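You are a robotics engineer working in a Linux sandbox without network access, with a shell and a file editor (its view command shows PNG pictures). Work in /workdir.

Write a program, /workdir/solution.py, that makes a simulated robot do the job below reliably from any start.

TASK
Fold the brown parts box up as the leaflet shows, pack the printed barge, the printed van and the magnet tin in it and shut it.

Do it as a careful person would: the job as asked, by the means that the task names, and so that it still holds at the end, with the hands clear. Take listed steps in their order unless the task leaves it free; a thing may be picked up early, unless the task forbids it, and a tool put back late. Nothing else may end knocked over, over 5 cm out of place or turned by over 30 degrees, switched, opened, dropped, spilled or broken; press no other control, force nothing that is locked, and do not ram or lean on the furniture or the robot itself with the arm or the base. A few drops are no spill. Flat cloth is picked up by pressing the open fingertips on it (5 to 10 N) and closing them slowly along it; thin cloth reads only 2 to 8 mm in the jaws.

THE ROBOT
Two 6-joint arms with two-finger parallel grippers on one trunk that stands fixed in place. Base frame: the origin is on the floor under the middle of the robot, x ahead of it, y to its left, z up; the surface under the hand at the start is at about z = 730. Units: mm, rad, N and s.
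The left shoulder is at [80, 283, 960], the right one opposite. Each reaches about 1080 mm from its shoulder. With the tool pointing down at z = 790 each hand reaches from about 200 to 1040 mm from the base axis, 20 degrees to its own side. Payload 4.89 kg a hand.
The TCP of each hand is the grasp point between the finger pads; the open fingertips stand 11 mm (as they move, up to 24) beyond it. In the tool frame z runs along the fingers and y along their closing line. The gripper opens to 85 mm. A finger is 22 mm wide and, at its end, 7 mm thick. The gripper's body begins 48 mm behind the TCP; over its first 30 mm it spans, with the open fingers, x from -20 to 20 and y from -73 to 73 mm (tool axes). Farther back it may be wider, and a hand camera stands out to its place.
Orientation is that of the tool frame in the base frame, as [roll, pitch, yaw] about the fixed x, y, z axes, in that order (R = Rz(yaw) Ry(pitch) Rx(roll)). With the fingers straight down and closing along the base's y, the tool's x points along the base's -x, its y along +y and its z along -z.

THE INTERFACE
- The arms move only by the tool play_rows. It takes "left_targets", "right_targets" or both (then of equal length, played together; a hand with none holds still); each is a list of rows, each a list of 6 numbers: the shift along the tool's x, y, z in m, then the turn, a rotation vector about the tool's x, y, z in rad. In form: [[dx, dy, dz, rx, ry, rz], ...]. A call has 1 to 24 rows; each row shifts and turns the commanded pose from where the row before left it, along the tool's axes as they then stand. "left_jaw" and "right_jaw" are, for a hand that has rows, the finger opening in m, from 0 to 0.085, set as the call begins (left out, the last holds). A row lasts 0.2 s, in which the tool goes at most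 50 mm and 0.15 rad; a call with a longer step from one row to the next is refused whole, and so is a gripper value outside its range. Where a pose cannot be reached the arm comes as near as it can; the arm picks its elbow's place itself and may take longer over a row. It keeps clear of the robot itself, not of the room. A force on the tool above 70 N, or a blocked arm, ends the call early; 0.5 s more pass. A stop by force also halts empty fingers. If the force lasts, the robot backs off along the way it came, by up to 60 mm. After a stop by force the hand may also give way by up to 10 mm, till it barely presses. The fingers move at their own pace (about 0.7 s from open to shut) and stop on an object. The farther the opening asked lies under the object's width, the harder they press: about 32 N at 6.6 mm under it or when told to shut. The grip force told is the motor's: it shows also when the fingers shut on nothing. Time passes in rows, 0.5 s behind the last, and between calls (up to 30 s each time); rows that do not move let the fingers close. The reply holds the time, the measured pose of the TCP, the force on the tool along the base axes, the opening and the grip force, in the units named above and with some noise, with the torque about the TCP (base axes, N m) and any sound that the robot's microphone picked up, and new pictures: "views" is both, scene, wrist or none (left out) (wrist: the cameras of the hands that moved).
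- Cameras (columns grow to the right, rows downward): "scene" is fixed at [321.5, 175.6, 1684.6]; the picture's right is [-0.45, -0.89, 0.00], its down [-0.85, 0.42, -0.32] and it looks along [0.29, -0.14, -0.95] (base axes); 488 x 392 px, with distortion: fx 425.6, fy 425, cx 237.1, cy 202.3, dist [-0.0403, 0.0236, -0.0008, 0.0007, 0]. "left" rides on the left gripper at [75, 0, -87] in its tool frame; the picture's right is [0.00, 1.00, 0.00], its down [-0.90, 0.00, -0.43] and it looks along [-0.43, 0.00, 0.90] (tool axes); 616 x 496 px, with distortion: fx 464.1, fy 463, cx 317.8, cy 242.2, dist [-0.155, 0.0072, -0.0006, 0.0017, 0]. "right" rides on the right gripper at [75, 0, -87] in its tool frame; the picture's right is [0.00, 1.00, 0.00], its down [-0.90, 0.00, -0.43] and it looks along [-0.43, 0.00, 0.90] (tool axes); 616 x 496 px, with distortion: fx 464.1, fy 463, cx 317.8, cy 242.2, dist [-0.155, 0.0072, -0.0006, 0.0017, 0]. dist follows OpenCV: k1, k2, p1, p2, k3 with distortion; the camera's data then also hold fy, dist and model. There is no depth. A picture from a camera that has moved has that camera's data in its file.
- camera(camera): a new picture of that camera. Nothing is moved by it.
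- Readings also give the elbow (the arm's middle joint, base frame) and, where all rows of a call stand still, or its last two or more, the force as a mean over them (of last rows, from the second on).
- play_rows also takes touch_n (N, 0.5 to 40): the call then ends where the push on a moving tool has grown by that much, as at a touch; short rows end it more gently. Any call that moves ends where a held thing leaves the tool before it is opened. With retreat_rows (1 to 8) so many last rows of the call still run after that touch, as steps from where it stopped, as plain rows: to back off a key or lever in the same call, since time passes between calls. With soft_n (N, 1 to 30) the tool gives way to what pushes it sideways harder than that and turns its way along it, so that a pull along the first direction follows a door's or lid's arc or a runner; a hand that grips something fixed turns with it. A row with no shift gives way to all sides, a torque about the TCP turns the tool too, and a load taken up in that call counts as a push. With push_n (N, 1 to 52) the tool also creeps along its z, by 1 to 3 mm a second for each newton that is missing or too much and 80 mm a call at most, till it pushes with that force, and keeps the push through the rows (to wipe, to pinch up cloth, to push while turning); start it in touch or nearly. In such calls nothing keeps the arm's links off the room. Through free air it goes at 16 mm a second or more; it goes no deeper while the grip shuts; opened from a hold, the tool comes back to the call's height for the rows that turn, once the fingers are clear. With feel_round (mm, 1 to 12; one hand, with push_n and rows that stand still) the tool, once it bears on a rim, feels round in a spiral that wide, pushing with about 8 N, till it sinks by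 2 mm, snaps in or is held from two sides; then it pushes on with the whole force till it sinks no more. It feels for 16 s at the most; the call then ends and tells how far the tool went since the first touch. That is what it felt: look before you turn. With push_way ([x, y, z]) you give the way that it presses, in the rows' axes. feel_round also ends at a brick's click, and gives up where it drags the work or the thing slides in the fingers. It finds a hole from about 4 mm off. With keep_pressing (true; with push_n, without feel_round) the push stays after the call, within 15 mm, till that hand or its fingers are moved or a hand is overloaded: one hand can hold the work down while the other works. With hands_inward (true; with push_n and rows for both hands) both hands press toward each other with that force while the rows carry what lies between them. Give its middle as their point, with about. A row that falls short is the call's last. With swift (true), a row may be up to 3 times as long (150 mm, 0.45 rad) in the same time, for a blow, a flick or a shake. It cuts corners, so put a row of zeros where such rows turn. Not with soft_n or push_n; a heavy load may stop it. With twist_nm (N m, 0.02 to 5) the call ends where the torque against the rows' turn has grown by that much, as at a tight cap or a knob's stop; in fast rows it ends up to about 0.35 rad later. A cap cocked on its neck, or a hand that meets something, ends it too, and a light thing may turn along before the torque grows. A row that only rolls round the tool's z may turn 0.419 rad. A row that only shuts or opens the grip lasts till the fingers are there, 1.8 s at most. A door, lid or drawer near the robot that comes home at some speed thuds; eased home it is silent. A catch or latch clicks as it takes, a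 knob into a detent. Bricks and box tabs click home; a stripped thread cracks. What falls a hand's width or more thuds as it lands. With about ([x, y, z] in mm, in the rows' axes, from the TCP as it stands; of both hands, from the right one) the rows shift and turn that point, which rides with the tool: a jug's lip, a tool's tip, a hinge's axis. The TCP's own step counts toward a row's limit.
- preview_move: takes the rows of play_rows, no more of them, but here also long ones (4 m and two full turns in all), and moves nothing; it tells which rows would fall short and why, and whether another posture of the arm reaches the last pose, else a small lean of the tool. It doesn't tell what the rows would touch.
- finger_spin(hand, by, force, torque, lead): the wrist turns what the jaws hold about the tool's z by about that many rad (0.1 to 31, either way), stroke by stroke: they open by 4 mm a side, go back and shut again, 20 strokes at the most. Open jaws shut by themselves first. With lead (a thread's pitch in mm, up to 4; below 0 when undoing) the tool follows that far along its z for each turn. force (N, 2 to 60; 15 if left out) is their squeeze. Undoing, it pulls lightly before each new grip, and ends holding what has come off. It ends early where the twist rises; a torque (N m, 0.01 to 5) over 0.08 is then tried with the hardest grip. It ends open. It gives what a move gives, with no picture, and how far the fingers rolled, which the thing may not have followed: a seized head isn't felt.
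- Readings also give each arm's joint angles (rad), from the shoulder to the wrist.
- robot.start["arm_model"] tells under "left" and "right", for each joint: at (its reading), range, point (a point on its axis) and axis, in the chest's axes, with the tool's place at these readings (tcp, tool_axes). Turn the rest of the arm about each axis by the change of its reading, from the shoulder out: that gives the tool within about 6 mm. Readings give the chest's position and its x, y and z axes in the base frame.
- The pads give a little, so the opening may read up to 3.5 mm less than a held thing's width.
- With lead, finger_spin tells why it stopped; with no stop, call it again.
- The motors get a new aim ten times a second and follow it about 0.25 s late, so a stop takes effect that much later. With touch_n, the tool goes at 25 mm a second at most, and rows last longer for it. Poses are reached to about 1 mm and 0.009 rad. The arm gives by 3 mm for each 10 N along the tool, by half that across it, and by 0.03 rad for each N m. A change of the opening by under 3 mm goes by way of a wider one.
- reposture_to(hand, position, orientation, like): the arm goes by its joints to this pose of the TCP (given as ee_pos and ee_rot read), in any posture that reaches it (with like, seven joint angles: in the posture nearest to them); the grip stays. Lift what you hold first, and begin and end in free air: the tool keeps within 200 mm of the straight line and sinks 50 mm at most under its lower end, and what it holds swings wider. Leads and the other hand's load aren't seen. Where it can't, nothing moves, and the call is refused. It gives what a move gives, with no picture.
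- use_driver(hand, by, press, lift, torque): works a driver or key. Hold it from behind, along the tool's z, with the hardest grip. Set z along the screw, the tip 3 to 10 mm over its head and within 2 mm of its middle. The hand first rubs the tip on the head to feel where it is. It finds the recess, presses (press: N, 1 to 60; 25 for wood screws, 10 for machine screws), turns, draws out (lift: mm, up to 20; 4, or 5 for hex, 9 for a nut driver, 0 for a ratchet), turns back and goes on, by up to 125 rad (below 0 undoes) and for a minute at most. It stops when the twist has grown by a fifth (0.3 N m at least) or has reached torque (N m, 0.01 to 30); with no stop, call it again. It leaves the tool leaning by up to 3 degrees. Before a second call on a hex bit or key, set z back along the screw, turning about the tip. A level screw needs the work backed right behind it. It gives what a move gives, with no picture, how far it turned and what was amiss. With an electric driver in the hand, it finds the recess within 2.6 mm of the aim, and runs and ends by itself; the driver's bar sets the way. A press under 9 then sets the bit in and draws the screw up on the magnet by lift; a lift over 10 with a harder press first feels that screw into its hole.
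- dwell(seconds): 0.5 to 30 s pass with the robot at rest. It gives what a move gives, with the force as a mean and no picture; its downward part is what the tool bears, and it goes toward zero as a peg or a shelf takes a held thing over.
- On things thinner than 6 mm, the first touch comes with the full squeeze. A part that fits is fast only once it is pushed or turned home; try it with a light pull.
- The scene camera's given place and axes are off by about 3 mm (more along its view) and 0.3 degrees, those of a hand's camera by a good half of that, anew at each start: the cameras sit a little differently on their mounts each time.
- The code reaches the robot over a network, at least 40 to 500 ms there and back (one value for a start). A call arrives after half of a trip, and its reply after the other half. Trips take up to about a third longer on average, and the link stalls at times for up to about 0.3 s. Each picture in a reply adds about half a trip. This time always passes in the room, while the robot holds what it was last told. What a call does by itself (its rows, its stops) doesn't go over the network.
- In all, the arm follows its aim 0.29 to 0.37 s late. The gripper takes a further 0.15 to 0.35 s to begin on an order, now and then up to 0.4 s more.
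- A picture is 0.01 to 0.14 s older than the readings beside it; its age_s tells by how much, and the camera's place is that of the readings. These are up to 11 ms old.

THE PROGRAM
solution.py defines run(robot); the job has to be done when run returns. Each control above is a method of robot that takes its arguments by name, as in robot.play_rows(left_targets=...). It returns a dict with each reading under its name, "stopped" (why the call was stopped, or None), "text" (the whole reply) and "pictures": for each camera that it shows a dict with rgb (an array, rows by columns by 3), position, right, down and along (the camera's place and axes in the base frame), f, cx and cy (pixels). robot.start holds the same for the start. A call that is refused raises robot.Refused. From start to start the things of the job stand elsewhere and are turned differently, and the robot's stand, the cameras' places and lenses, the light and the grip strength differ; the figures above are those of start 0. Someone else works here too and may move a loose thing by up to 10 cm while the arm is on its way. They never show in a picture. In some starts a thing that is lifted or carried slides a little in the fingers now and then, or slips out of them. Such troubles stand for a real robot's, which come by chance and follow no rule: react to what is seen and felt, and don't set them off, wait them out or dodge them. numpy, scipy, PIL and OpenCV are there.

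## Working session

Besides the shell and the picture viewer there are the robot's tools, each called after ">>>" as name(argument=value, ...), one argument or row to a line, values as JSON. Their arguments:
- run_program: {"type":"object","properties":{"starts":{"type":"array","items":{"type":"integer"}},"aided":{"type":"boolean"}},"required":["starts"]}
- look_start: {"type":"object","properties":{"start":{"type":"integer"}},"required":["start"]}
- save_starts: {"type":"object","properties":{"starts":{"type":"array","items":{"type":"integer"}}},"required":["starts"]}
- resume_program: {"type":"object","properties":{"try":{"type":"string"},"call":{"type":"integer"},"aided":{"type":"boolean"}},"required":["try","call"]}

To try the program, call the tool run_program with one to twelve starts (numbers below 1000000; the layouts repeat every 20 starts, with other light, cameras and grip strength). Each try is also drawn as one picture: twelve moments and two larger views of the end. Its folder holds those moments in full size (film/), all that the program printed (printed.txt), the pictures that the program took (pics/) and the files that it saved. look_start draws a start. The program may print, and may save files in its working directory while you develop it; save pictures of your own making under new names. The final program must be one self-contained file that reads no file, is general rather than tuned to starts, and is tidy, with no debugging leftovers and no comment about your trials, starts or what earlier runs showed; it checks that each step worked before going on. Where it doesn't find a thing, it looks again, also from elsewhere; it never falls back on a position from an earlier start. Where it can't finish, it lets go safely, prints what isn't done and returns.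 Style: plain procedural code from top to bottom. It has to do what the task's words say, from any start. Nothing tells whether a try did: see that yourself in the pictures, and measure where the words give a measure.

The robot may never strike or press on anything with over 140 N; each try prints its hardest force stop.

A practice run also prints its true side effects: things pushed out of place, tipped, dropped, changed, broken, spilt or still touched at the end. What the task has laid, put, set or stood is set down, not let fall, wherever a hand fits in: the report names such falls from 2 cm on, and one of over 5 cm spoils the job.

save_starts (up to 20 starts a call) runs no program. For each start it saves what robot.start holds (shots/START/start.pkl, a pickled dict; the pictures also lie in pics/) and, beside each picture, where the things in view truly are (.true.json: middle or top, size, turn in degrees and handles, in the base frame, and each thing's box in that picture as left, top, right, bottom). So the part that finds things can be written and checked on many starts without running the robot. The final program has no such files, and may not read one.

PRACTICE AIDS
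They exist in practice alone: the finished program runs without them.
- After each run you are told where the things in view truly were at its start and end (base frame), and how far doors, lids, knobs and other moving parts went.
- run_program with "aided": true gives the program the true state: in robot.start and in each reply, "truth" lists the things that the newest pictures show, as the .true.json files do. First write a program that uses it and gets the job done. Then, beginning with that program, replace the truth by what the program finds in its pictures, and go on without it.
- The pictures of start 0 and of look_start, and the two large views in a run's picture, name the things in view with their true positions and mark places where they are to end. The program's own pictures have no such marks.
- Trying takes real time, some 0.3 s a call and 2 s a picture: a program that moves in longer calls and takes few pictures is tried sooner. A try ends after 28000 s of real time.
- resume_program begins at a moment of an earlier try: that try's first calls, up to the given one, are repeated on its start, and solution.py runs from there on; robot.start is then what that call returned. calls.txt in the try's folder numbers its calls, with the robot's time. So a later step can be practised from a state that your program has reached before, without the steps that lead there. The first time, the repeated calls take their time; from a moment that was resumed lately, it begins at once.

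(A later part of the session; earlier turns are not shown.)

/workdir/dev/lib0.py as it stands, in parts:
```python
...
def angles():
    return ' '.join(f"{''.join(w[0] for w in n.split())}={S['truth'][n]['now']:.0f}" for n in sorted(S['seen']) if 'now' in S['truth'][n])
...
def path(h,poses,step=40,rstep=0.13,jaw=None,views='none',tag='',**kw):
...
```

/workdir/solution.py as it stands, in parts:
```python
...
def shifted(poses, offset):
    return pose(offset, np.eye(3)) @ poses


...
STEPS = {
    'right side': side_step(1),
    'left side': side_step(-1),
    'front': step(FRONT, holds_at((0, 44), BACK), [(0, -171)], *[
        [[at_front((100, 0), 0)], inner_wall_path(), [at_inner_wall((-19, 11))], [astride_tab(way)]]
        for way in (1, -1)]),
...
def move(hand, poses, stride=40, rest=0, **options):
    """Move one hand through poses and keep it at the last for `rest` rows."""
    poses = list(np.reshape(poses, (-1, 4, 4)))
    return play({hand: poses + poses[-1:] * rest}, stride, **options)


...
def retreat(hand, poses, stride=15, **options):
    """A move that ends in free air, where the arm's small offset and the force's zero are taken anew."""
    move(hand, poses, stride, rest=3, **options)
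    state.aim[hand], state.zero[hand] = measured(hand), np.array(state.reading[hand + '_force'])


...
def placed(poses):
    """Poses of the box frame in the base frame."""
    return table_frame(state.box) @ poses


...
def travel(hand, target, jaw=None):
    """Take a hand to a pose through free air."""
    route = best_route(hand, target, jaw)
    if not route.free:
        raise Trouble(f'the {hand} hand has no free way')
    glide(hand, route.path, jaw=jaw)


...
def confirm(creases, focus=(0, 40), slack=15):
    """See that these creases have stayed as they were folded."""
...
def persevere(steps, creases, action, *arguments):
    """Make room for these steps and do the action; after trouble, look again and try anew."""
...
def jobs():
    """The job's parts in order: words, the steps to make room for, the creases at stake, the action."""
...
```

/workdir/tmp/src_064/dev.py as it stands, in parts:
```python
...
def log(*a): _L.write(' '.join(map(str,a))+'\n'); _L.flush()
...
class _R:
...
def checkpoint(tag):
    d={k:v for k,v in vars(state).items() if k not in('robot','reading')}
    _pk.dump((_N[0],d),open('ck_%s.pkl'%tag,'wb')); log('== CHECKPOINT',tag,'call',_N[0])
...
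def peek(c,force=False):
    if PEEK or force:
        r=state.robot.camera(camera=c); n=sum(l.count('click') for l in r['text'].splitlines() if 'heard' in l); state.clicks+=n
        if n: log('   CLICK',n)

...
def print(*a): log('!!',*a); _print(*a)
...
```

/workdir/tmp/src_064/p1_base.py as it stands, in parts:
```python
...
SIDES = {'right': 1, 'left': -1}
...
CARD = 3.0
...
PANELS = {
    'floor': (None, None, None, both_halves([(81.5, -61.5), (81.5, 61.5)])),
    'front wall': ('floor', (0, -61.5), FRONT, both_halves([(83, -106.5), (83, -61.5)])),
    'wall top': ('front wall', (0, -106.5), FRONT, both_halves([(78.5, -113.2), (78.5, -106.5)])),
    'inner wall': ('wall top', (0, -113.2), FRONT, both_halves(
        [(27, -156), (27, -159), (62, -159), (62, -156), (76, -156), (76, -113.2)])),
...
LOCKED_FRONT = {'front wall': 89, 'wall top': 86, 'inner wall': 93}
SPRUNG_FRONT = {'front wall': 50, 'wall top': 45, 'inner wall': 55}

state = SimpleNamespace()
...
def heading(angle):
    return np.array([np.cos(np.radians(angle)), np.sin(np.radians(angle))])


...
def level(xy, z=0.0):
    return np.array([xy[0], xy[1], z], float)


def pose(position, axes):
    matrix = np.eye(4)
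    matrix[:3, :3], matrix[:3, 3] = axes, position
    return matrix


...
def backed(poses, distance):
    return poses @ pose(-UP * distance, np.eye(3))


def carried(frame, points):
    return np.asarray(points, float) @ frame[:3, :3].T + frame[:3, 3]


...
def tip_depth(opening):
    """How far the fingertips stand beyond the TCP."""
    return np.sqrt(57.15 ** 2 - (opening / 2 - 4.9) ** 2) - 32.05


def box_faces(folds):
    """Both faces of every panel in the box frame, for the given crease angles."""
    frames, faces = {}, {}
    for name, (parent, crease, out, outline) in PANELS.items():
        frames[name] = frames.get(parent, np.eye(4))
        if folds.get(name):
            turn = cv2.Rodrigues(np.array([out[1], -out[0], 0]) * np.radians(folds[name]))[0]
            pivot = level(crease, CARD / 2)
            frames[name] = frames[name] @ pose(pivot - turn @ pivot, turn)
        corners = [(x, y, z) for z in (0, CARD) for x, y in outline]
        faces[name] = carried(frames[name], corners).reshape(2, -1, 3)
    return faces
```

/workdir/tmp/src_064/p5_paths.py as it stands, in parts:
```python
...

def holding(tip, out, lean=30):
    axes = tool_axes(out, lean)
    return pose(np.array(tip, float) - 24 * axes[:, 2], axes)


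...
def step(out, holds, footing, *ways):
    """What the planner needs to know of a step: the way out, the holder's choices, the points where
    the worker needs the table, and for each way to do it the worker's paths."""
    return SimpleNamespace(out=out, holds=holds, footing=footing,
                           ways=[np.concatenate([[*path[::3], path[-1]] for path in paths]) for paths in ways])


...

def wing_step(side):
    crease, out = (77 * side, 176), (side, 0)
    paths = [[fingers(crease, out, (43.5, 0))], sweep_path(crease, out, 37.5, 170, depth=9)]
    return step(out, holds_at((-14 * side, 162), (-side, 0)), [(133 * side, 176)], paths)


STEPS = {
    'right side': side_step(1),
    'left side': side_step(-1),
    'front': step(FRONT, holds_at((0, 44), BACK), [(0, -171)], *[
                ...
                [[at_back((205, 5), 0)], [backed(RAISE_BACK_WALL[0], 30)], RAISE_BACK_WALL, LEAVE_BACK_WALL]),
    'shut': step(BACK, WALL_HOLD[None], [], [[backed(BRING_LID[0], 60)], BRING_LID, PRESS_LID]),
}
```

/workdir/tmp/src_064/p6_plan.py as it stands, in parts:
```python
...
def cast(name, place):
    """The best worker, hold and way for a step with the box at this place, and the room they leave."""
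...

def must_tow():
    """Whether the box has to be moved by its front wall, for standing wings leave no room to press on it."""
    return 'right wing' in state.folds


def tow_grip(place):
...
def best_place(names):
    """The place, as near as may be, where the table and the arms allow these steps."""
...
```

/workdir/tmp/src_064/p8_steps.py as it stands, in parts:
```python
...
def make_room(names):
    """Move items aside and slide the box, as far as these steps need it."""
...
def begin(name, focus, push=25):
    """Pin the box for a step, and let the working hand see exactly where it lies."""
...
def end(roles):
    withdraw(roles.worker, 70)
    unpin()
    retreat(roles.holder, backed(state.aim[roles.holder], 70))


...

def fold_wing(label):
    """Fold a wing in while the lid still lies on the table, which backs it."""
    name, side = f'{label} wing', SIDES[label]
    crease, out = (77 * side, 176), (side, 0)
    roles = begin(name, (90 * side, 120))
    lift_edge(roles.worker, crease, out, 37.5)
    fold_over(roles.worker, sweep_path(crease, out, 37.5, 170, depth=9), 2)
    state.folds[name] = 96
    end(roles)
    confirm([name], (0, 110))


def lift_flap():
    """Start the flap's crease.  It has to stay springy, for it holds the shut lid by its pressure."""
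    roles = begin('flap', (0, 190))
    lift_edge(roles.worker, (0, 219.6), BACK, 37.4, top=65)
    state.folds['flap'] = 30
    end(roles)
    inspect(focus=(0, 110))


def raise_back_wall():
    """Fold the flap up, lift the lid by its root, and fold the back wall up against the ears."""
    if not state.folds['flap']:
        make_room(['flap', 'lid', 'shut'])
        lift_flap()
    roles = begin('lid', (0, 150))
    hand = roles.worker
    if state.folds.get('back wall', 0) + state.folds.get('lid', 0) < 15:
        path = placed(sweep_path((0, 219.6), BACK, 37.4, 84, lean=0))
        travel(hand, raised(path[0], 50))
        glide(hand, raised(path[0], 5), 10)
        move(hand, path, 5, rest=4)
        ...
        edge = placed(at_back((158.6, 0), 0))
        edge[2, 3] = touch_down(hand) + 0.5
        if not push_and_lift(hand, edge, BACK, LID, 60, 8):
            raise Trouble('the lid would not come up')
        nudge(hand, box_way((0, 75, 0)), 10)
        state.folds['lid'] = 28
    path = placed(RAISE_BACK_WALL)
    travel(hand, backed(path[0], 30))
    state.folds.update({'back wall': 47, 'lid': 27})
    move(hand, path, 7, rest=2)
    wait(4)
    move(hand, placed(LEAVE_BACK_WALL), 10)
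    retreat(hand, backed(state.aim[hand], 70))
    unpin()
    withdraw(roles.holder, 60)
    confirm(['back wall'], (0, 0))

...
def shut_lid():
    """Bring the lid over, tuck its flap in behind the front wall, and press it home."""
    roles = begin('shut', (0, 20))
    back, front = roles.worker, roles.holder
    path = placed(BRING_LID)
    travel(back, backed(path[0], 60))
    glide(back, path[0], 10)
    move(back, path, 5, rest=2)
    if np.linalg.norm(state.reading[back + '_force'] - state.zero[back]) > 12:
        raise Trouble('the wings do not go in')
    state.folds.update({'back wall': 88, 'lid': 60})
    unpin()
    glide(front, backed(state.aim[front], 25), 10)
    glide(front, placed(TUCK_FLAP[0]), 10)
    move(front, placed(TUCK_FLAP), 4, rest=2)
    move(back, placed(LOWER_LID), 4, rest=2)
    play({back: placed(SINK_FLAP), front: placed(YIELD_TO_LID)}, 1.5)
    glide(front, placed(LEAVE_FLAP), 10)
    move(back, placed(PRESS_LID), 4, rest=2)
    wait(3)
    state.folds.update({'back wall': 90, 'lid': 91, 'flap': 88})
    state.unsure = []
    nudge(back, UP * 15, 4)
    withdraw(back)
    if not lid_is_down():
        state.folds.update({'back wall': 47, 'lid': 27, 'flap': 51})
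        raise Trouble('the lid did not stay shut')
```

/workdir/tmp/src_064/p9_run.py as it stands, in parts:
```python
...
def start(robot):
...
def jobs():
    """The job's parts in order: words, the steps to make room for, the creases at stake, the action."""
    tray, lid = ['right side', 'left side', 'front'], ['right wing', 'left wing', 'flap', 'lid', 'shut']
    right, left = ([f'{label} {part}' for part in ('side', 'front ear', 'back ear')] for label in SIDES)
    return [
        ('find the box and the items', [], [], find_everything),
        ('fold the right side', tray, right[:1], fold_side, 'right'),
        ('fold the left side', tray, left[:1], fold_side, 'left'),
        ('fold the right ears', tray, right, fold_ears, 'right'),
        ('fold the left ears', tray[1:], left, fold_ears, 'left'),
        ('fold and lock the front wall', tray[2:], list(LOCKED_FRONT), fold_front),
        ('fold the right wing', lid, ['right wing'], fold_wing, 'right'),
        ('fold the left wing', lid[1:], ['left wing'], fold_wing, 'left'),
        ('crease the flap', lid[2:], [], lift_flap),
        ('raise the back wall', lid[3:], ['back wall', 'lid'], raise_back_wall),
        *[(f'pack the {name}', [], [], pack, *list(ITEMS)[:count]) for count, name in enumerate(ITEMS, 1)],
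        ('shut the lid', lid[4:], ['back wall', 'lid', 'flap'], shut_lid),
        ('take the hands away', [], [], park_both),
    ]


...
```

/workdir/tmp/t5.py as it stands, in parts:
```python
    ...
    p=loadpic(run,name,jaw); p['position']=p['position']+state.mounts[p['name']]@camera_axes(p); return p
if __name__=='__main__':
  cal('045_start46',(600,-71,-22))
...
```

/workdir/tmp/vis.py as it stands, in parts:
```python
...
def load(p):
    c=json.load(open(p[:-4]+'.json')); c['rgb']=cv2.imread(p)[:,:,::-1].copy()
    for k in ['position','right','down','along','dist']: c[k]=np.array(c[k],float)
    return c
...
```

View /workdir/tmp/a.png

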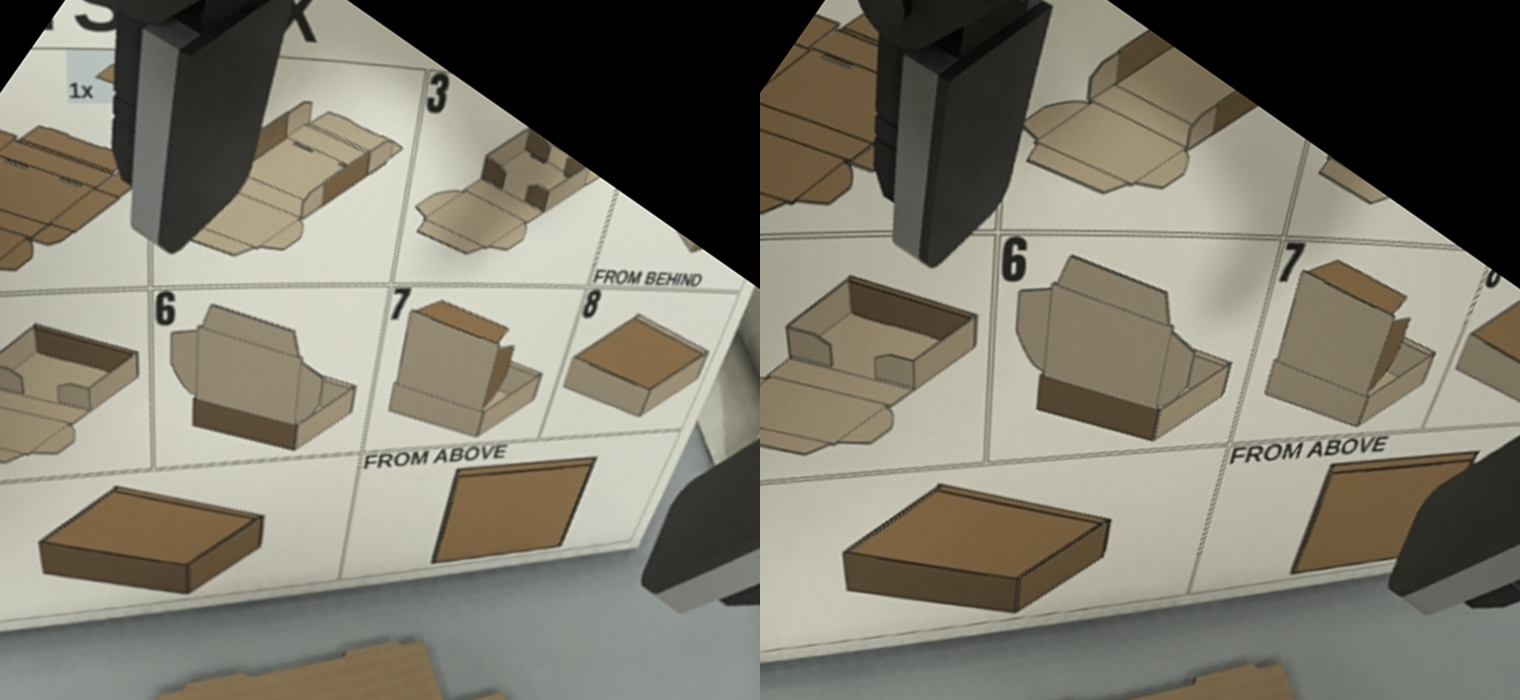

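```bash
cd /workdir && cp solution.py tmp/solution_064.py && rm -rf src2 && mkdir src2 && cp src/p[0-9]*.py src2/
cat > tmp/w1.py <<'E'
import re
def sub(f,a,b):
    p='/workdir/src2/'+f; s=open(p).read(); assert s.count(a)==1,(f,a,s.count(a)); open(p,'w').write(s.replace(a,b))
def swap(f,name,new):
    p='/workdir/src2/'+f; s=open(p).read()
    m=re.search(r'^def '+name+r'\(.*?(?=\n\n\n)',s,re.S|re.M); open(p,'w').write(s[:m.start()]+new.strip('\n')+s[m.end():])
if __name__=='__main__':
    swap('p1_base.py','box_faces','''
def panel_frames(folds):
    """For every panel, what takes it from the flat blank to its place at the given crease angles."""
    frames = {}
    for name, (parent, crease, out, _) in PANELS.items():
        frames[name] = frames.get(parent, np.eye(4))
        if folds.get(name):
            turn = cv2.Rodrigues(np.array([out[1], -out[0], 0]) * np.radians(folds[name]))[0]
            pivot = level(crease, CARD / 2)
            frames[name] = frames[name] @ pose(pivot - turn @ pivot, turn)
    return frames


def box_faces(folds):
    """Both faces of every panel in the box frame, for the given crease angles."""
    return {name: carried(frame, [(x, y, z) for z in (0, CARD) for x, y in PANELS[name][3]]).reshape(2, -1, 3)
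            for name, frame in panel_frames(folds).items()}
''')
    sub('p1_base.py',"SPRUNG_FRONT = {","STANDING_LID = {'back wall': 47, 'lid': 27}\nSPRUNG_FRONT = {")
    sub('p5_paths.py','def holding(tip','''def astride_lid(side, way, middle, angle, lean, width, ahead=0):
    """Jaws at a wing of the standing lid, leaning out from the wing's crease in a plane at this angle to the lid.

    The fingers' leading corners lie either side of a point given as (outward, forward) from the crease.
    """
    cos, sin = heading(angle)
    outward, upward = np.array([side * cos, 0, sin]), np.array([0, 1, 0])
    cos, sin = heading(lean)
    x, z = outward * cos - upward * sin, -outward * sin - upward * cos
    tip = np.array([side * (77 + middle[0]), 177, CARD / 2 + middle[1]]) + 11 * x
    lid = panel_frames({name: fold + ahead for name, fold in STANDING_LID.items()})['lid']
    return lid @ pose(tip - z * tip_depth(width), np.column_stack([way * x, np.cross(z, way * x), z]))


def wing_twist(side, way):
    """Turn a gripped wing about its crease, a little past square."""
    return np.array([astride_lid(side, way, 15 * heading(angle), angle, 33, CARD) for angle in range(0, 106, 7)])


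def wing_hem(side, way):
    """Back the lid with one finger, and bring the other round a half-folded wing till that lies in the jaws."""
    return np.array([astride_lid(side, way, middle, angle, lean, 32, 3) for middle, angle, lean in (
        ((24, -22), -45, 20), ((7, -16), -45, 20), ((6, 9), -45, 20), ((2, 12), -32, 24), ((-3, 13), -18, 28),
        ((-10, 14), -6, 33), ((-20, 14), 0, 38), ((-33, 14), 0, 38))])


def holding(tip''')
    swap('p5_paths.py','wing_step','''
def wing_step(side):
    ways = []
    for way in (1, -1):
        twist, hem = wing_twist(side, way), wing_hem(side, way)
        ways.append([[backed(twist[0], 50)], twist, [backed(twist[8], 50)], hem])
    holds = [holding((0, -52.5, 62), heading(-90 - side * turn), 45) for turn in (0, 30, 60, 90)]
    return step((side, 0), np.array(holds), [], *ways)
''')
    swap('p6_plan.py','must_tow','''
def must_tow():
    """Whether the box has to be moved by its front wall, for a standing lid leaves no room to press on it."""
    return state.folds.get('back wall', 0) + state.folds.get('lid', 0) > 15
''')
    swap('p8_steps.py','fold_wing','''
def fold_wing(label):
    """Fold a wing of the standing lid in: turn it halfway in the jaws, then pinch it flat against the lid."""
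    name, side = f'{label} wing', SIDES[label]
    roles = begin(name, (40 * side, 40), 40)
    hand = roles.worker
    if state.folds.get(name, 0) < 40:
        twist = placed(wing_twist(side, roles.way))
        travel(hand, backed(twist[0], 50), jaw=70)
        move(hand, twist[0], 10)
        move(hand, twist[0], rest=6, jaw=0)
        move(hand, twist, rest=5)
        move(hand, twist[:7:-1], rest=1)
        state.folds[name] = 56
        move(hand, twist[8], rest=4, jaw=32)
        retreat(hand, backed(twist[8], 50))
    hem = placed(wing_hem(side, roles.way))
    travel(hand, hem[0], jaw=32)
    move(hand, hem, 4, rest=2)
    move(hand, placed(astride_lid(side, roles.way, (-33, 3), 0, 38, 9, 3)), 3, rest=14, jaw=8.5)
    move(hand, hem[-1], 3, rest=2, jaw=32)
    move(hand, hem[::-1], 8)
    state.folds[name] = 96
    end(roles)
    confirm([name], (0, 60))
''')
    sub('p8_steps.py',"make_room(['flap', 'lid', 'shut'])","make_room(LID_STEPS)")
    sub('p8_steps.py',"state.folds.update({'back wall': 47, 'lid': 27})","state.folds.update(STANDING_LID)")
    sub('p8_steps.py',"state.folds.update({'back wall': 47, 'lid': 27, 'flap': 51})","state.folds.update(STANDING_LID, flap=51)")
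    sub('p5_paths.py',"PRESS_LID]),\n}\n","PRESS_LID]),\n}\nTRAY_STEPS = ['right side', 'left side', 'front']\nLID_STEPS = ['flap', 'lid', 'right wing', 'left wing', 'shut']\n")
    sub('p9_run.py',"    tray, lid = ['right side', 'left side', 'front'], ['right wing', 'left wing', 'flap', 'lid', 'shut']\n","    tray, lid = TRAY_STEPS, LID_STEPS\n")
    sub('p9_run.py',"""        ('fold the right wing', lid, ['right wing'], fold_wing, 'right'),
        ('fold the left wing', lid[1:], ['left wing'], fold_wing, 'left'),
        ('crease the flap', lid[2:], [], lift_flap),
        ('raise the back wall', lid[3:], ['back wall', 'lid'], raise_back_wall),
""","""        ('get under the lid by its flap', lid, [], lift_flap),
        ('raise the back wall', lid[1:], ['back wall', 'lid'], raise_back_wall),
        ('fold the right wing', lid[2:], ['right wing'], fold_wing, 'right'),
        ('fold the left wing', lid[3:], ['left wing'], fold_wing, 'left'),
""")
E
echo -e "\n\n" >> src2/p1_base.py; python3 tmp/w1.py && python3 - <<'E'
p='/workdir/src2/p1_base.py'; s=open(p).read().rstrip('\n')+'\n\n\n'; open(p,'w').write(s)
E
cat src2/p[0-9]*.py > tmp/new.py; python3 -m py_compile tmp/new.py; ls runs/059_start*/ck_j5.pkl runs/056*/ck_j5.pkl runs/057*/ck_j5.pkl 2>/dev/null | wc -l; nproc
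cat > tmp/w2.py <<'E'
import sys,glob,pickle,time,numpy as np
sys.path.insert(0,'/workdir/tmp')
import new as S
from multiprocessing import Pool
def f(p):
    n,d=pickle.load(open(p,'rb')); vars(S.state).update(d); t=time.time()
    try:
        b=S.best_place(S.LID_STEPS); r=[(round(c.room),c.worker[0],c.way) for c in (S.cast(n,b) for n in S.LID_STEPS)]; out=(b.round(),(b-S.state.box).round(),r)
    except S.Trouble as e: out=(str(e),S.state.box.round(),[round(S.cast(n,S.state.box).room) for n in S.LID_STEPS])
    print(p.split('/')[3],*out,'%.0fs'%(time.time()-t),flush=True)
ps={}
for p in sorted(glob.glob('/workdir/runs/05[679]_start*/ck_j5.pkl')): ps[int(p.split('start')[1].split('/')[0])%20]=p
Pool(4).map(f,list(ps.values()),1)
E
OMP_NUM_THREADS=1 timeout 70 python3 tmp/w2.py
```

```text
34
2
059_start155 [ 464. -313.  347.] [   0. -135.   20.] [(47, 'l', 1), (76, 'l', 1), (11, 'r', -1), (8, 'l', 1), (27, 'l', 1)] 4s
059_start143 [575. 214. 157.] [ 45. 105.  20.] [(47, 'r', 1), (11, 'r', 1), (11, 'r', -1), (18, 'l', -1), (11, 'r', 1)] 6s
059_start153 [406.  35. 300.] [-15.   0.  20.] [(24, 'l', 1), (10, 'l', 1), (51, 'r', 1), (51, 'l', 1), (27, 'l', 1)] 9s
059_start159 [676.  25.  52.] [0. 0. 0.] [(47, 'l', 1), (7, 'l', 1), (80, 'l', -1), (53, 'r', 1), (7, 'l', 1)] 0s
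059_start101 [496. -74. 313.] [-60. -45.   0.] [(36, 'l', 1), (11, 'l', 1), (52, 'r', 1), (59, 'l', 1), (12, 'l', 1)] 3s
059_start104 [ 551. -145.  323.] [-90. -30.   0.] [(39, 'l', 1), (15, 'l', 1), (13, 'r', -1), (51, 'l', 1), (27, 'l', 1)] 4s
056_start77 [512. -28. 322.] [-75. -30.   0.] [(34, 'l', 1), (10, 'l', 1), (12, 'r', 1), (51, 'l', 1), (27, 'l', 1)] 20s
057_start110 [604.  97.  13.] [0. 0. 0.] [(47, 'l', 1), (72, 'l', 1), (63, 'l', -1), (51, 'l', 1), (27, 'l', 1)] 0s
059_start146 [ 547. -123.  318.] [-60. -45. -20.] [(32, 'l', 1), (8, 'l', 1), (25, 'r', 1), (41, 'l', 1), (27, 'l', 1)] 17s
059_start158 [558. 203. 168.] [-60. 150.  40.] [(47, 'r', 1), (52, 'r', 1), (51, 'r', 1), (13, 'l', 1), (27, 'r', 1)] 36s
057_start116 [567. -88. 311.] [-90. -30.   0.] [(38, 'l', 1), (13, 'l', 1), (8, 'r', 1), (51, 'l', 1), (27, 'l', 1)] 18s
059_start122 [488. -13. 276.] [-30.  30.   0.] [(47, 'l', 1), (10, 'l', 1), (51, 'r', 1), (9, 'l', 1), (27, 'l', 1)] 9s
056_start72 [ 541. -181.  321.] [-45. -45.  20.] [(32, 'l', 1), (8, 'l', 1), (36, 'r', -1), (30, 'l', 1), (27, 'l', 1)] 57s
```

```bash
cd /workdir && cat > dev/w1.py <<'E'

import sys as _sys
_move=move
def move(hand,*a,**k):
    r=_move(hand,*a,**k)
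    if _sys._getframe(1).f_code.co_name=='fold_wing': peek('scene')
    return r
def run(robot):
    for n in ('lid','right wing','left wing'):
        STEPS[n].holds=shifted(STEPS[n].holds,np.array([0,10,-48]))
    LID_STEPS.pop()
    global TRIES
    TRIES=1
    robot=_R(robot); start(robot)
    try:
        for i,job in enumerate(jobs()):
            if i in (0,6,7,8,9):
                persevere(*job[1:]); checkpoint('j%d'%i)
    except Exception:
        log(_tb.format_exc())
    raise RuntimeError('experiment only')
E
cat > tmp/build2.sh <<'E'
cd /workdir; cat src2/p[0-9]*.py src/dev.py $1 > solution.py; python3 -m py_compile solution.py
E
sh tmp/build2.sh dev/w1.py
```

```text
(no output)
```

>>> run_program(
  starts=[110,159,101,122],
  aided=true,
)

```text
start 110: the program crashed; ended at 303 s after 137 calls; force stops 0; side effects: none; picture: runs/066_start110/film.png
truly, at the start (base frame, mm): brown parts box middle [593.0, 105.0, 731.0], turned 13.0 degrees; printed barge middle [396.0, 168.0, 739.0], turned -114.0 degrees; brown parts box inside top [593.0, 106.0, 733.0], turned 13.0 degrees; printed van middle [754.0, -138.0, 739.0], turned 134.0 degrees; magnet tin middle [766.0, -24.0, 738.0], turned 137.0 degrees; brown parts box lid middle [556.0, 264.0, 731.0], turned to -0.0 degrees (shut 90.0, open 0.0); brown parts box lid flap middle [539.0, 336.0, 731.0], turned to 0.0 degrees (shut 90.0, open 0.0); brown parts box left front ear middle [512.0, -4.0, 731.0], turned to -0.0 degrees (shut 90.0, open 0.0); brown parts box inner wall middle [624.0, -28.0, 731.0], turned to 0.0 degrees (shut 90.0, open 0.0); brown parts box left lid wing middle [465.0, 245.0, 731.0], turned to 0.0 degrees (shut 90.0, open 0.0); brown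 parts box right lid wing middle [647.0, 287.0, 731.0], turned to 0.0 degrees (shut 90.0, open 0.0); brown parts box back wall middle [574.0, 187.0, 731.0], turned to -0.0 degrees (shut 90.0, open 0.0); brown parts box wall top middle [619.0, -3.0, 731.0], turned to -0.0 degrees (shut 90.0, open 0.0); brown parts box left back ear middle [473.0, 162.0, 731.0], turned to 0.0 degrees (shut 90.0, open 0.0); brown parts box front wall middle [613.0, 22.0, 731.0], turned to -0.0 degrees (shut 90.0, open 0.0); brown parts box right back ear middle [676.0, 210.0, 731.0], turned to 0.0 degrees (shut 90.0, open 0.0)
truly, at the end (base frame, mm): brown parts box middle [596.0, 105.0, 731.0], turned 16.0 degrees; printed barge middle [396.0, 168.0, 739.0], turned -114.0 degrees; brown parts box inside top [595.0, 107.0, 733.0], turned 16.0 degrees; printed van middle [754.0, -138.0, 739.0], turned 134.0 degrees; magnet tin middle [766.0, -24.0, 738.0], turned 137.0 degrees; brown parts box lid flap middle [560.0, 234.0, 883.0], turned to 48.1 degrees (shut 90.0, open 0.0); brown parts box right lid wing middle [652.0, 232.0, 823.0], turned to 47.0 degrees (shut 90.0, open 0.0); brown parts box lid middle [564.0, 218.0, 815.0], turned to 19.2 degrees (shut 90.0, open 0.0); brown parts box left lid wing middle [474.0, 193.0, 817.0], turned to 0.3 degrees (shut 90.0, open 0.0); brown parts box back wall middle [575.0, 180.0, 748.0], turned to 45.7 degrees (shut 90.0, open 0.0); brown parts box right back ear middle [673.0, 214.0, 732.0], turned to 0.0 degrees (shut 90.0, open 0.0); brown parts box right side middle [696.0, 134.0, 732.0], turned to 0.2 degrees (shut 90.0, open 0.0); brown parts box front wall middle [619.0, 24.0, 732.0], turned to 1.1 degrees (shut 90.0, open 0.0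); brown parts box left back ear middle [473.0, 158.0, 732.0], turned to 0.0 degrees (shut 90.0, open 0.0); brown parts box left side middle [496.0, 77.0, 732.0], turned to 0.3 degrees (shut 90.0, open 0.0); brown parts box right front ear middle [720.0, 50.0, 732.0], turned to 1.2 degrees (shut 90.0, open 0.0)
truly, parts that move: brown parts box lid turns from 90 (shut) to 0 (open) degrees: -0 at the start, -0 to 56.8 on the way, 19.2 at the end; brown parts box lid flap turns from 90 (shut) to 0 (open) degrees: 0 at the start, 0 to 89 on the way, 48.1 at the end; brown parts box left front ear turns from 90 (shut) to 0 (open) degrees: -0 at the start, -0 to 1.5 on the way, 1.3 at the end; brown parts box inner wall turns from 90 (shut) to 0 (open) degrees: 0 at the start, 0 to 0 on the way, -0 at the end; brown parts box left lid wing turns from 90 (shut) to 0 (open) degrees: 0 at the start, 0 to 0.3 on the way, 0.3 at the end; brown parts box right lid wing turns from 90 (shut) to 0 (open) degrees: 0 at the start, -0.2 to 171.8 on the way, 47 at the end; brown parts box back wall turns from 90 (shut) to 0 (open) degrees: -0 at the start, -0.1 to 93.6 on the way, 45.7 at the end; brown parts box wall top turns from 90 (shut) to 0 (open) degrees: -0 at the start, -0 to -0 on the way, -0 at the end
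fold_wing: the right wing did not stay folded
Traceback (most recent call last):
  File "solution.py", line 2182, in run
    raise RuntimeError('experiment only')
RuntimeError: experiment only

start 159: the program crashed; ended at 408 s after 153 calls; force stops 0; side effects: none; picture: runs/066_start159/film.png
truly, at the start (base frame, mm): brown parts box middle [726.0, 23.0, 731.0], turned 53.0 degrees; printed barge middle [433.0, 63.0, 739.0], turned -16.0 degrees; brown parts box inside top [725.0, 24.0, 733.0], turned 53.0 degrees; printed van middle [821.0, -201.0, 739.0], turned -77.0 degrees; magnet tin middle [701.0, -188.0, 738.0], turned 65.0 degrees; brown parts box left front ear middle [734.0, -112.0, 731.0], turned to -0.0 degrees (shut 90.0, open 0.0); brown parts box right lid wing middle [649.0, 197.0, 731.0], turned to 0.0 degrees (shut 90.0, open 0.0); brown parts box lid flap middle [535.0, 165.0, 731.0], turned to 0.0 degrees (shut 90.0, open 0.0); brown parts box lid middle [595.0, 120.0, 731.0], turned to -0.0 degrees (shut 90.0, open 0.0); parts box leaflet middle [880.0, 278.0, 863.0], turned -42.0 degrees; brown parts box right back ear middle [721.0, 157.0, 731.0], turned to 0.0 degrees (shut 90.0, open 0.0); brown parts box left side middle [664.0, -60.0, 731.0], turned to 0.0 degrees (shut 90.0, open 0.0); brown parts box back wall middle [659.0, 73.0, 731.0], turned to -0.0 degrees (shut 90.0, open 0.0); brown parts box inner wall middle [835.0, -58.0, 731.0], turned to 0.0 degrees (shut 90.0, open 0.0); brown parts box wall top middle [815.0, -42.0, 731.0], turned to -0.0 degrees (shut 90.0, open 0.0); brown parts box front wall middle [794.0, -27.0, 731.0], turned to -0.0 degrees (shut 90.0, open 0.0)
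truly, at the end (base frame, mm): brown parts box middle [724.0, 39.0, 731.0], turned 41.0 degrees; printed barge middle [433.0, 63.0, 739.0], turned -16.0 degrees; brown parts box inside top [723.0, 41.0, 733.0], turned 41.0 degrees; printed van middle [821.0, -201.0, 739.0], turned -77.0 degrees; magnet tin middle [701.0, -188.0, 738.0], turned 65.0 degrees; brown parts box lid flap middle [635.0, 141.0, 882.0], turned to 48.6 degrees (shut 90.0, open 0.0); brown parts box right lid wing middle [719.0, 177.0, 823.0], turned to 52.4 degrees (shut 90.0, open 0.0); brown parts box lid middle [646.0, 128.0, 814.0], turned to 18.8 degrees (shut 90.0, open 0.0); brown parts box left lid wing middle [575.0, 67.0, 817.0], turned to 0.2 degrees (shut 90.0, open 0.0); brown parts box back wall middle [673.0, 98.0, 748.0], turned to 45.3 degrees (shut 90.0, open 0.0); brown parts box right side middle [802.0, 108.0, 732.0], turned to 0.1 degrees (shut 90.0, open 0.0); brown parts box right back ear middle [747.0, 171.0, 732.0], turned to 0.1 degrees (shut 90.0, open 0.0); brown parts box front wall middle [780.0, -24.0, 732.0], turned to 1.0 degrees (shut 90.0, open 0.0); brown parts box left side middle [646.0, -29.0, 732.0], turned to 0.2 degrees (shut 90.0, open 0.0); brown parts box left back ear middle [591.0, 34.0, 732.0], turned to 0.2 degrees (shut 90.0, open 0.0); brown parts box right front ear middle [859.0, 43.0, 732.0], turned to 1.2 degrees (shut 90.0, open 0.0)
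truly, parts that move: brown parts box left front ear turns from 90 (shut) to 0 (open) degrees: -0 at the start, -0 to 1.5 on the way, 1.3 at the end; brown parts box right lid wing turns from 90 (shut) to 0 (open) degrees: 0 at the start, 0 to 170.4 on the way, 52.4 at the end; brown parts box lid flap turns from 90 (shut) to 0 (open) degrees: 0 at the start, 0 to 89.5 on the way, 48.6 at the end; brown parts box lid turns from 90 (shut) to 0 (open) degrees: -0 at the start, -0 to 50.7 on the way, 18.8 at the end; brown parts box right back ear turns from 90 (shut) to 0 (open) degrees: 0 at the start, 0 to 0.2 on the way, 0.1 at the end; brown parts box left side turns from 90 (shut) to 0 (open) degrees: 0 at the start, 0 to 0.2 on the way, 0.2 at the end; brown parts box back wall turns from 90 (shut) to 0 (open) degrees: -0 at the start, -0.1 to 96.1 on the way, 45.3 at the end; brown parts box inner wall turns from 90 (shut) to 0 (open) degrees: 0 at the start, 0 to 0 on the way, -0 at the end
fold_wing: the right wing did not stay folded
Traceback (most recent call last):
  File "solution.py", line 2182, in run
    raise RuntimeError('experiment only')
RuntimeError: experiment only

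start 101: the program crashed; ended at 355 s after 147 calls; force stops 0; side effects: none; picture: runs/066_start101/film.png
truly, at the start (base frame, mm): brown parts box middle [558.0, -9.0, 731.0], turned -46.0 degrees; printed barge middle [360.0, 94.0, 739.0], turned 172.0 degrees; brown parts box inside top [559.0, -7.0, 733.0], turned -46.0 degrees; printed van middle [674.0, -198.0, 739.0], turned -97.0 degrees; magnet tin middle [844.0, -260.0, 738.0], turned -115.0 degrees; brown parts box left lid wing middle [613.0, 174.0, 731.0], turned to 0.0 degrees (shut 90.0, open 0.0); brown parts box left back ear middle [546.0, 124.0, 731.0], turned to 0.0 degrees (shut 90.0, open 0.0); brown parts box lid middle [676.0, 105.0, 731.0], turned to -0.0 degrees (shut 90.0, open 0.0); brown parts box lid flap middle [729.0, 157.0, 731.0], turned to 0.0 degrees (shut 90.0, open 0.0); brown parts box back wall middle [619.0, 50.0, 731.0], turned to -0.0 degrees (shut 90.0, open 0.0); brown parts box left side middle [486.0, 66.0, 731.0], turned to 0.0 degrees (shut 90.0, open 0.0); parts box leaflet middle [838.0, 245.0, 863.0], turned -44.0 degrees; brown parts box right front ear middle [568.0, -144.0, 731.0], turned to -0.0 degrees (shut 90.0, open 0.0); brown parts box inner wall middle [460.0, -103.0, 731.0], turned to 0.0 degrees (shut 90.0, open 0.0); brown parts box right lid wing middle [742.0, 39.0, 731.0], turned to 0.0 degrees (shut 90.0, open 0.0); brown parts box wall top middle [479.0, -85.0, 731.0], turned to -0.0 degrees (shut 90.0, open 0.0)
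truly, at the end (base frame, mm): brown parts box middle [489.0, -61.0, 731.0], turned -45.0 degrees; printed barge middle [360.0, 94.0, 739.0], turned 172.0 degrees; brown parts box inside top [491.0, -60.0, 733.0], turned -45.0 degrees; printed van middle [674.0, -198.0, 739.0], turned -97.0 degrees; magnet tin middle [844.0, -260.0, 738.0], turned -115.0 degrees; brown parts box lid flap middle [582.0, 32.0, 883.0], turned to 49.1 degrees (shut 90.0, open 0.0); brown parts box lid middle [572.0, 21.0, 815.0], turned to 20.6 degrees (shut 90.0, open 0.0); brown parts box right lid wing middle [625.0, -48.0, 823.0], turned to 54.7 degrees (shut 90.0, open 0.0); brown parts box left lid wing middle [506.0, 88.0, 818.0], turned to 0.2 degrees (shut 90.0, open 0.0); brown parts box back wall middle [544.0, -6.0, 748.0], turned to 45.5 degrees (shut 90.0, open 0.0); brown parts box right back ear middle [622.0, -76.0, 732.0], turned to 0.0 degrees (shut 90.0, open 0.0); brown parts box left back ear middle [475.0, 71.0, 732.0], turned to 0.0 degrees (shut 90.0, open 0.0); brown parts box right side middle [563.0, -135.0, 732.0], turned to 0.2 degrees (shut 90.0, open 0.0); brown parts box left side middle [416.0, 12.0, 732.0], turned to 0.3 degrees (shut 90.0, open 0.0); brown parts box front wall middle [430.0, -121.0, 732.0], turned to 1.1 degrees (shut 90.0, open 0.0); brown parts box wall top middle [411.0, -139.0, 732.0], turned to -0.0 degrees (shut 90.0, open 0.0)
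truly, parts that move: brown parts box left lid wing turns from 90 (shut) to 0 (open) degrees: 0 at the start, 0 to 0.3 on the way, 0.2 at the end; brown parts box left back ear turns from 90 (shut) to 0 (open) degrees: 0 at the start, 0 to 0 on the way, 0 at the end; brown parts box lid turns from 90 (shut) to 0 (open) degrees: -0 at the start, -0 to 56.3 on the way, 20.6 at the end; brown parts box lid flap turns from 90 (shut) to 0 (open) degrees: 0 at the start, 0 to 89.2 on the way, 49.1 at the end; brown parts box back wall turns from 90 (shut) to 0 (open) degrees: -0 at the start, -0.1 to 95.4 on the way, 45.5 at the end; brown parts box left side turns from 90 (shut) to 0 (open) degrees: 0 at the start, 0 to 0.3 on the way, 0.3 at the end; brown parts box right front ear turns from 90 (shut) to 0 (open) degrees: -0 at the start, -0 to 1.4 on the way, 1.3 at the end; brown parts box inner wall turns from 90 (shut) to 0 (open) degrees: 0 at the start, 0 to 0 on the way, -0 at the end
fold_wing: the right wing did not stay folded
Traceback (most recent call last):
  File "solution.py", line 2182, in run
    raise RuntimeError('experiment only')
RuntimeError: experiment only

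start 122: the program crashed; ended at 333 s after 141 calls; force stops 0; side effects: none; picture: runs/066_start122/film.png
truly, at the start (base frame, mm): brown parts box middle [553.0, -80.0, 731.0], turned -48.0 degrees; printed barge middle [508.0, 214.0, 739.0], turned -103.0 degrees; brown parts box inside top [554.0, -78.0, 733.0], turned -48.0 degrees; printed van middle [780.0, -126.0, 739.0], turned -110.0 degrees; magnet tin middle [693.0, -239.0, 738.0], turned -47.0 degrees; brown parts box left lid wing middle [614.0, 101.0, 731.0], turned to 0.0 degrees (shut 90.0, open 0.0); brown parts box left back ear middle [546.0, 54.0, 731.0], turned to 0.0 degrees (shut 90.0, open 0.0); parts box leaflet middle [777.0, 238.0, 863.0], turned -31.0 degrees; brown parts box left side middle [484.0, -2.0, 731.0], turned to 0.0 degrees (shut 90.0, open 0.0); brown parts box right front ear middle [558.0, -215.0, 731.0], turned to -0.0 degrees (shut 90.0, open 0.0); brown parts box lid middle [675.0, 29.0, 731.0], turned to -0.0 degrees (shut 90.0, open 0.0); brown parts box back wall middle [616.0, -23.0, 731.0], turned to -0.0 degrees (shut 90.0, open 0.0); brown parts box lid flap middle [730.0, 79.0, 731.0], turned to 0.0 degrees (shut 90.0, open 0.0); brown parts box inner wall middle [452.0, -170.0, 731.0], turned to -0.0 degrees (shut 90.0, open 0.0); brown parts box wall top middle [471.0, -153.0, 731.0], turned to -0.0 degrees (shut 90.0, open 0.0); brown parts box right side middle [623.0, -157.0, 731.0], turned to 0.0 degrees (shut 90.0, open 0.0)
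truly, at the end (base frame, mm): brown parts box middle [527.0, -138.0, 731.0], turned -47.0 degrees; printed barge middle [508.0, 214.0, 739.0], turned -103.0 degrees; brown parts box inside top [528.0, -136.0, 733.0], turned -47.0 degrees; printed van middle [780.0, -126.0, 739.0], turned -110.0 degrees; magnet tin middle [693.0, -239.0, 738.0], turned -47.0 degrees; brown parts box lid flap middle [625.0, -44.0, 881.0], turned to 48.9 degrees (shut 90.0, open 0.0); brown parts box lid middle [613.0, -56.0, 813.0], turned to 22.2 degrees (shut 90.0, open 0.0); brown parts box right lid wing middle [668.0, -126.0, 820.0], turned to 43.2 degrees (shut 90.0, open 0.0); brown parts box left lid wing middle [550.0, 13.0, 815.0], turned to 0.2 degrees (shut 90.0, open 0.0); brown parts box back wall middle [583.0, -84.0, 747.0], turned to 42.3 degrees (shut 90.0, open 0.0); brown parts box right back ear middle [659.0, -155.0, 732.0], turned to 0.0 degrees (shut 90.0, open 0.0); brown parts box left back ear middle [516.0, -5.0, 732.0], turned to 0.0 degrees (shut 90.0, open 0.0); brown parts box right side middle [598.0, -213.0, 732.0], turned to 0.1 degrees (shut 90.0, open 0.0); brown parts box left side middle [455.0, -62.0, 732.0], turned to 0.1 degrees (shut 90.0, open 0.0); brown parts box front wall middle [465.0, -196.0, 732.0], turned to 1.0 degrees (shut 90.0, open 0.0); brown parts box wall top middle [447.0, -213.0, 732.0], turned to -0.0 degrees (shut 90.0, open 0.0)
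truly, parts that move: brown parts box left lid wing turns from 90 (shut) to 0 (open) degrees: 0 at the start, 0 to 0.3 on the way, 0.2 at the end; brown parts box left back ear turns from 90 (shut) to 0 (open) degrees: 0 at the start, 0 to 0 on the way, 0 at the end; brown parts box left side turns from 90 (shut) to 0 (open) degrees: 0 at the start, 0 to 0.2 on the way, 0.1 at the end; brown parts box right front ear turns from 90 (shut) to 0 (open) degrees: -0 at the start, -0 to 1.5 on the way, 1.3 at the end; brown parts box lid turns from 90 (shut) to 0 (open) degrees: -0 at the start, -0 to 56.6 on the way, 22.2 at the end; brown parts box back wall turns from 90 (shut) to 0 (open) degrees: -0 at the start, -0.1 to 94.7 on the way, 42.3 at the end; brown parts box lid flap turns from 90 (shut) to 0 (open) degrees: 0 at the start, 0 to 89 on the way, 48.9 at the end; brown parts box inner wall turns from 90 (shut) to 0 (open) degrees: -0 at the start, -0 to -0 on the way, -0 at the end
fold_wing: the right wing did not stay folded
Traceback (most recent call last):
  File "solution.py", line 2182, in run
    raise RuntimeError('experiment only')
RuntimeError: experiment only
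```

```bash
cd /workdir; for s in 110 122; do echo == $s; sed -n '/CHECKPOINT j7/,$p' runs/066_start$s/log.txt | grep -v '^ *File\|^    \|Trace' | sed 's/ lbe=[-0-9]*//; s/ rfe=[-0-9]*//; s/ lfe=[-0-9]*//; s/ fw=1//' | cut -c1-170; done
```

```text
== 110
== CHECKPOINT j7 call 89
91 212s retreat<glide<travel l [-200.6  430.3  322.6] F[ 0.7 -0.1 -0.9] op85.0 
93 218s retreat<glide<travel r [ -0.3 -94.6  77.9] F[0.8 0.3 0.1] op0.2 
94 219s retreat<glide<travel r [  0.6 -94.9  77.9] F[-0.4 -0.2 -0.5] op0.2 
95 222s pin<begin<fold_wing r [ -0.2 -58.8  33.3] F[ 0.5  0.4 -1. ] op0.2 
96 224s pin<begin<fold_wing r [  0.  -59.2  26.9] F[-8.3 -0.1 29. ] op0.2 
98 229s retreat<glide<look_from l [-60.7 207.8 268.4] F[-0.1  0.8  0. ] op0.0 
99 233s retreat<glide<look_from l [ 43.6  41.3 228. ] F[ 0.8 -1.  -0.5] op0.0 
100 CAM left look_from<begin<fold_wing bw=49 l=26 lf=48
   fit 0.97 [597.4 102.3  12.9] {} 0.1s
   SEE left True  err [ 0.4 -1.7] -0.1
104 239s retreat<glide<travel l [116.2 105.8 222.1] F[-0.1  0.5  0.6] op70.5 
105 243s retreat<glide<travel l [142.  127.6 158.4] F[-0.5  0.2 -0.5] op70.5 
106 244s fold_wing l [113.4 116.  115.9] F[-0.1 -0.3 -0.4] op70.5 
107 CAM scene fold_wing l=26 lf=48
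108 248s fold_wing l [113.3 115.6 115.6] F[-1.8 -0.3 -0.6] op2.9 
109 CAM scene fold_wing l=24 lf=48
110 253s fold_wing l [ 68.3  80.  125.9] F[4.5 1.3 1. ] op2.9 
111 CAM scene fold_wing bw=52 l=23 lf=48 rlw=105
112 255s fold_wing l [ 97.6  84.9 124.7] F[-0.4  4.   3.6] op2.9 
113 CAM scene fold_wing l=23 lf=48 rlw=56
114 258s fold_wing l [ 97.9  85.1 124.3] F[ 0.5 -0.2 -0.4] op31.9 
115 CAM scene fold_wing l=24 lf=48 rlw=55
116 260s retreat<fold_wing l [112.  74. 169.] F[ 0.4  0.5 -0.3] op31.9 
118 266s retreat<glide<travel l [117.7 141.9 153.8] F[ 0.1 -0.1 -0.2] op31.9 
119 268s retreat<glide<travel l [115.8 140.7 119. ] F[ 0.4  0.8 -0.4] op31.9 
120 273s fold_wing l [ 72.3  91.4 118.7] F[3.  0.6 1.2] op32.7 
121 274s fold_wing l [ 66.2  91.1 117.8] F[ 2.3  1.  -0.2] op32.6 
122 CAM scene fold_wing bw=52 l=28 lf=48 rlw=125
123 279s fold_wing l [ 65.8 102.3 118.3] F[-2.7  0.3  2.3] op8.4 
124 CAM scene fold_wing bw=52 l=29 lf=48 rlw=172
125 281s fold_wing l [ 65.5  90.6 119.4] F[ 0.8 -0.3 -0.2] op32.4 
126 CAM scene fold_wing bw=52 l=28 lf=48 rlw=126
127 286s fold_wing l [113.2 140.3 117.5] F[-0.4 -0.1 -0.1] op31.7 
128 CAM scene fold_wing l=19 lf=48 rlw=47
129 288s retreat<withdraw<end l [112.  142.2 188.7] F[-0.1  0.7  0.5] op31.7 
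130 290s retreat<unpin<end r [  1.6 -56.4  43.3] F[-0.2 -0.4 -0.5] op0.2 
131 292s retreat<end<fold_wing r [   0.4 -105.4   90.5] F[0.  0.2 0. ] op0.2 
133 298s retreat<glide<travel r [-412.  -506.1  319. ] F[-0.3 -0.4 -1.3] op0.2 
134 299s retreat<glide<travel r [-411.9 -506.1  319. ] F[ 0.2 -0.   0.3] op0.2 
136 303s retreat<glide<look_from l [ 31.   52.4 268.1] F[ 0.5 -0.7 -0.7] op85.2 
137 CAM left look_from<look_down<inspect bw=46 l=19 lf=48 rlw=47
   fit 0.95 [596.5 103.5  15.5] {'rw': 21} 0.2s
   SEE left True  err [ 0.5 -1.5] -0.5
   ITEMS ['van', 'barge', 'tin']
!! fold_wing: the right wing did not stay folded
<run_path>.Trouble: the right wing did not stay folded

== 122
== CHECKPOINT j7 call 93
95 235s retreat<glide<travel r [ 190.4 -565.9  319.2] F[-0.   1.  -0.3] op85.2 
96 236s retreat<glide<travel r [ 190.4 -565.9  319.1] F[0.1 0.4 0. ] op85.2 
98 242s retreat<glide<travel l [-26.8 -90.   79. ] F[ 0.3 -0.3 -0.1] op0.0 
99 244s retreat<glide<travel l [-26.1 -89.4  79.1] F[ 0.  -0.1  0.1] op0.0 
100 248s pin<begin<fold_wing l [ -9.1 -56.9  32.8] F[ 0.4 -0.1  0.2] op0.0 
101 249s pin<begin<fold_wing l [ -9.  -57.8  26.7] F[-6.6  2.4 26. ] op0.0 
103 255s retreat<glide<look_from r [  93.5 -183.4  263.4] F[-0.7 -1.  -0.5] op0.1 
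104 260s retreat<glide<look_from r [ 38.9  39.9 231.6] F[0.1 0.2 0. ] op0.1 
105 CAM right look_from<begin<fold_wing bw=50 l=28 lf=49
   fit 0.93 [ 523.  -139.4  313.3] {} 0.1s
   SEE right True  err [-4.  -3.4] 0.3
107 264s retreat<glide<travel r [142.9 127.8 156.4] F[ 0.3  0.4 -0.4] op70.9 
108 266s fold_wing r [113.8 115.4 115.4] F[ 0.4 -0.3 -0.4] op70.9 
109 CAM scene fold_wing l=28 lf=49
110 269s fold_wing r [114.3 115.9 115.9] F[-1.8  1.9  1.9] op2.7 
111 CAM scene fold_wing l=23 lf=49
112 275s fold_wing r [ 68.   81.  126.1] F[3.7 3.  1.4] op2.7 
113 CAM scene fold_wing bw=53 l=21 lf=49 rlw=105
114 278s fold_wing r [ 98.1  85.6 124.6] F[2.3 2.8 1.5] op2.7 
115 CAM scene fold_wing l=22 lf=49 rlw=57
116 280s fold_wing r [ 97.5  85.2 123.1] F[ 0.1  0.  -0.1] op32.0 
117 CAM scene fold_wing l=23 lf=49 rlw=56
118 283s retreat<fold_wing r [112.9  74.4 169.1] F[-0.1  0.8 -0.6] op32.0 
120 289s retreat<glide<travel r [113.8 140.8 220.8] F[0.1 0.5 0.2] op32.0 
121 291s retreat<glide<travel r [112.6 141.2 118.2] F[-0.4 -0.1  0.3] op32.0 
122 296s fold_wing r [ 75.7  90.2 119.8] F[ 3.7  0.7 -0.1] op32.6 
123 298s fold_wing r [ 68.   90.2 120.5] F[3.6 0.  0. ] op32.6 
124 CAM scene fold_wing bw=55 l=26 lf=49 rlw=124
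125 303s fold_wing r [ 67.6  99.3 117.4] F[-2.8 -4.4 -0.1] op32.2 
126 CAM scene fold_wing bw=41 fw=2 l=37 lf=49 rlw=125
127 305s fold_wing r [ 67.6  91.3 120.9] F[-2.7  3.1  2.4] op34.5 
128 CAM scene fold_wing bw=54 l=27 lf=49 rlw=72
129 307s fold_wing r [ 82.3  90.2 120.3] F[ 3.3  0.7 -0.4] op32.4 stopped in row 5 (right hand): the held thing left the tool; the commanded pose is now the measured one
130 309s fold_wing r [111.9 140.6 117.4] F[-0.2  0.8  0.7] op31.7 
131 CAM scene fold_wing l=22 lf=49 rlw=42
132 312s retreat<withdraw<end r [112.  141.5 187.6] F[-0.1  0.2 -0.6] op31.7 
133 314s retreat<unpin<end l [-10.6 -59.2  40.6] F[-0.3 -0.9 -0.5] op0.0 
134 316s retreat<end<fold_wing l [ -35.8 -101.4   90.3] F[ 0.4 -0.1  0.1] op0.0 
136 322s retreat<glide<travel l [-598.6  267.8  319.6] F[-0.8  0.6  0.2] op0.0 
137 323s retreat<glide<travel l [-598.4  268.2  319.5] F[-0.2  0.7 -0.2] op0.0 
139 329s retreat<glide<look_from r [ 23.   97.3 257.6] F[-0.4 -0.1 -0.4] op84.8 
140 332s retreat<glide<look_from r [  6.9  89.9 269.5] F[-0.1  0.1 -1.3] op84.8 
141 CAM right look_from<look_down<inspect bw=42 l=22 lf=49 rlw=43
   fit 0.94 [ 526.5 -138.   313.5] {'rw': 36} 0.2s
   SEE right True  err [-0.5 -0. ] 0.5
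   ITEMS ['van', 'barge', 'tin'] tin (array([ 0.1, -0.7]), -1)
!! fold_wing: the right wing did not stay folded
<run_path>.Trouble: the right wing did not stay folded
```

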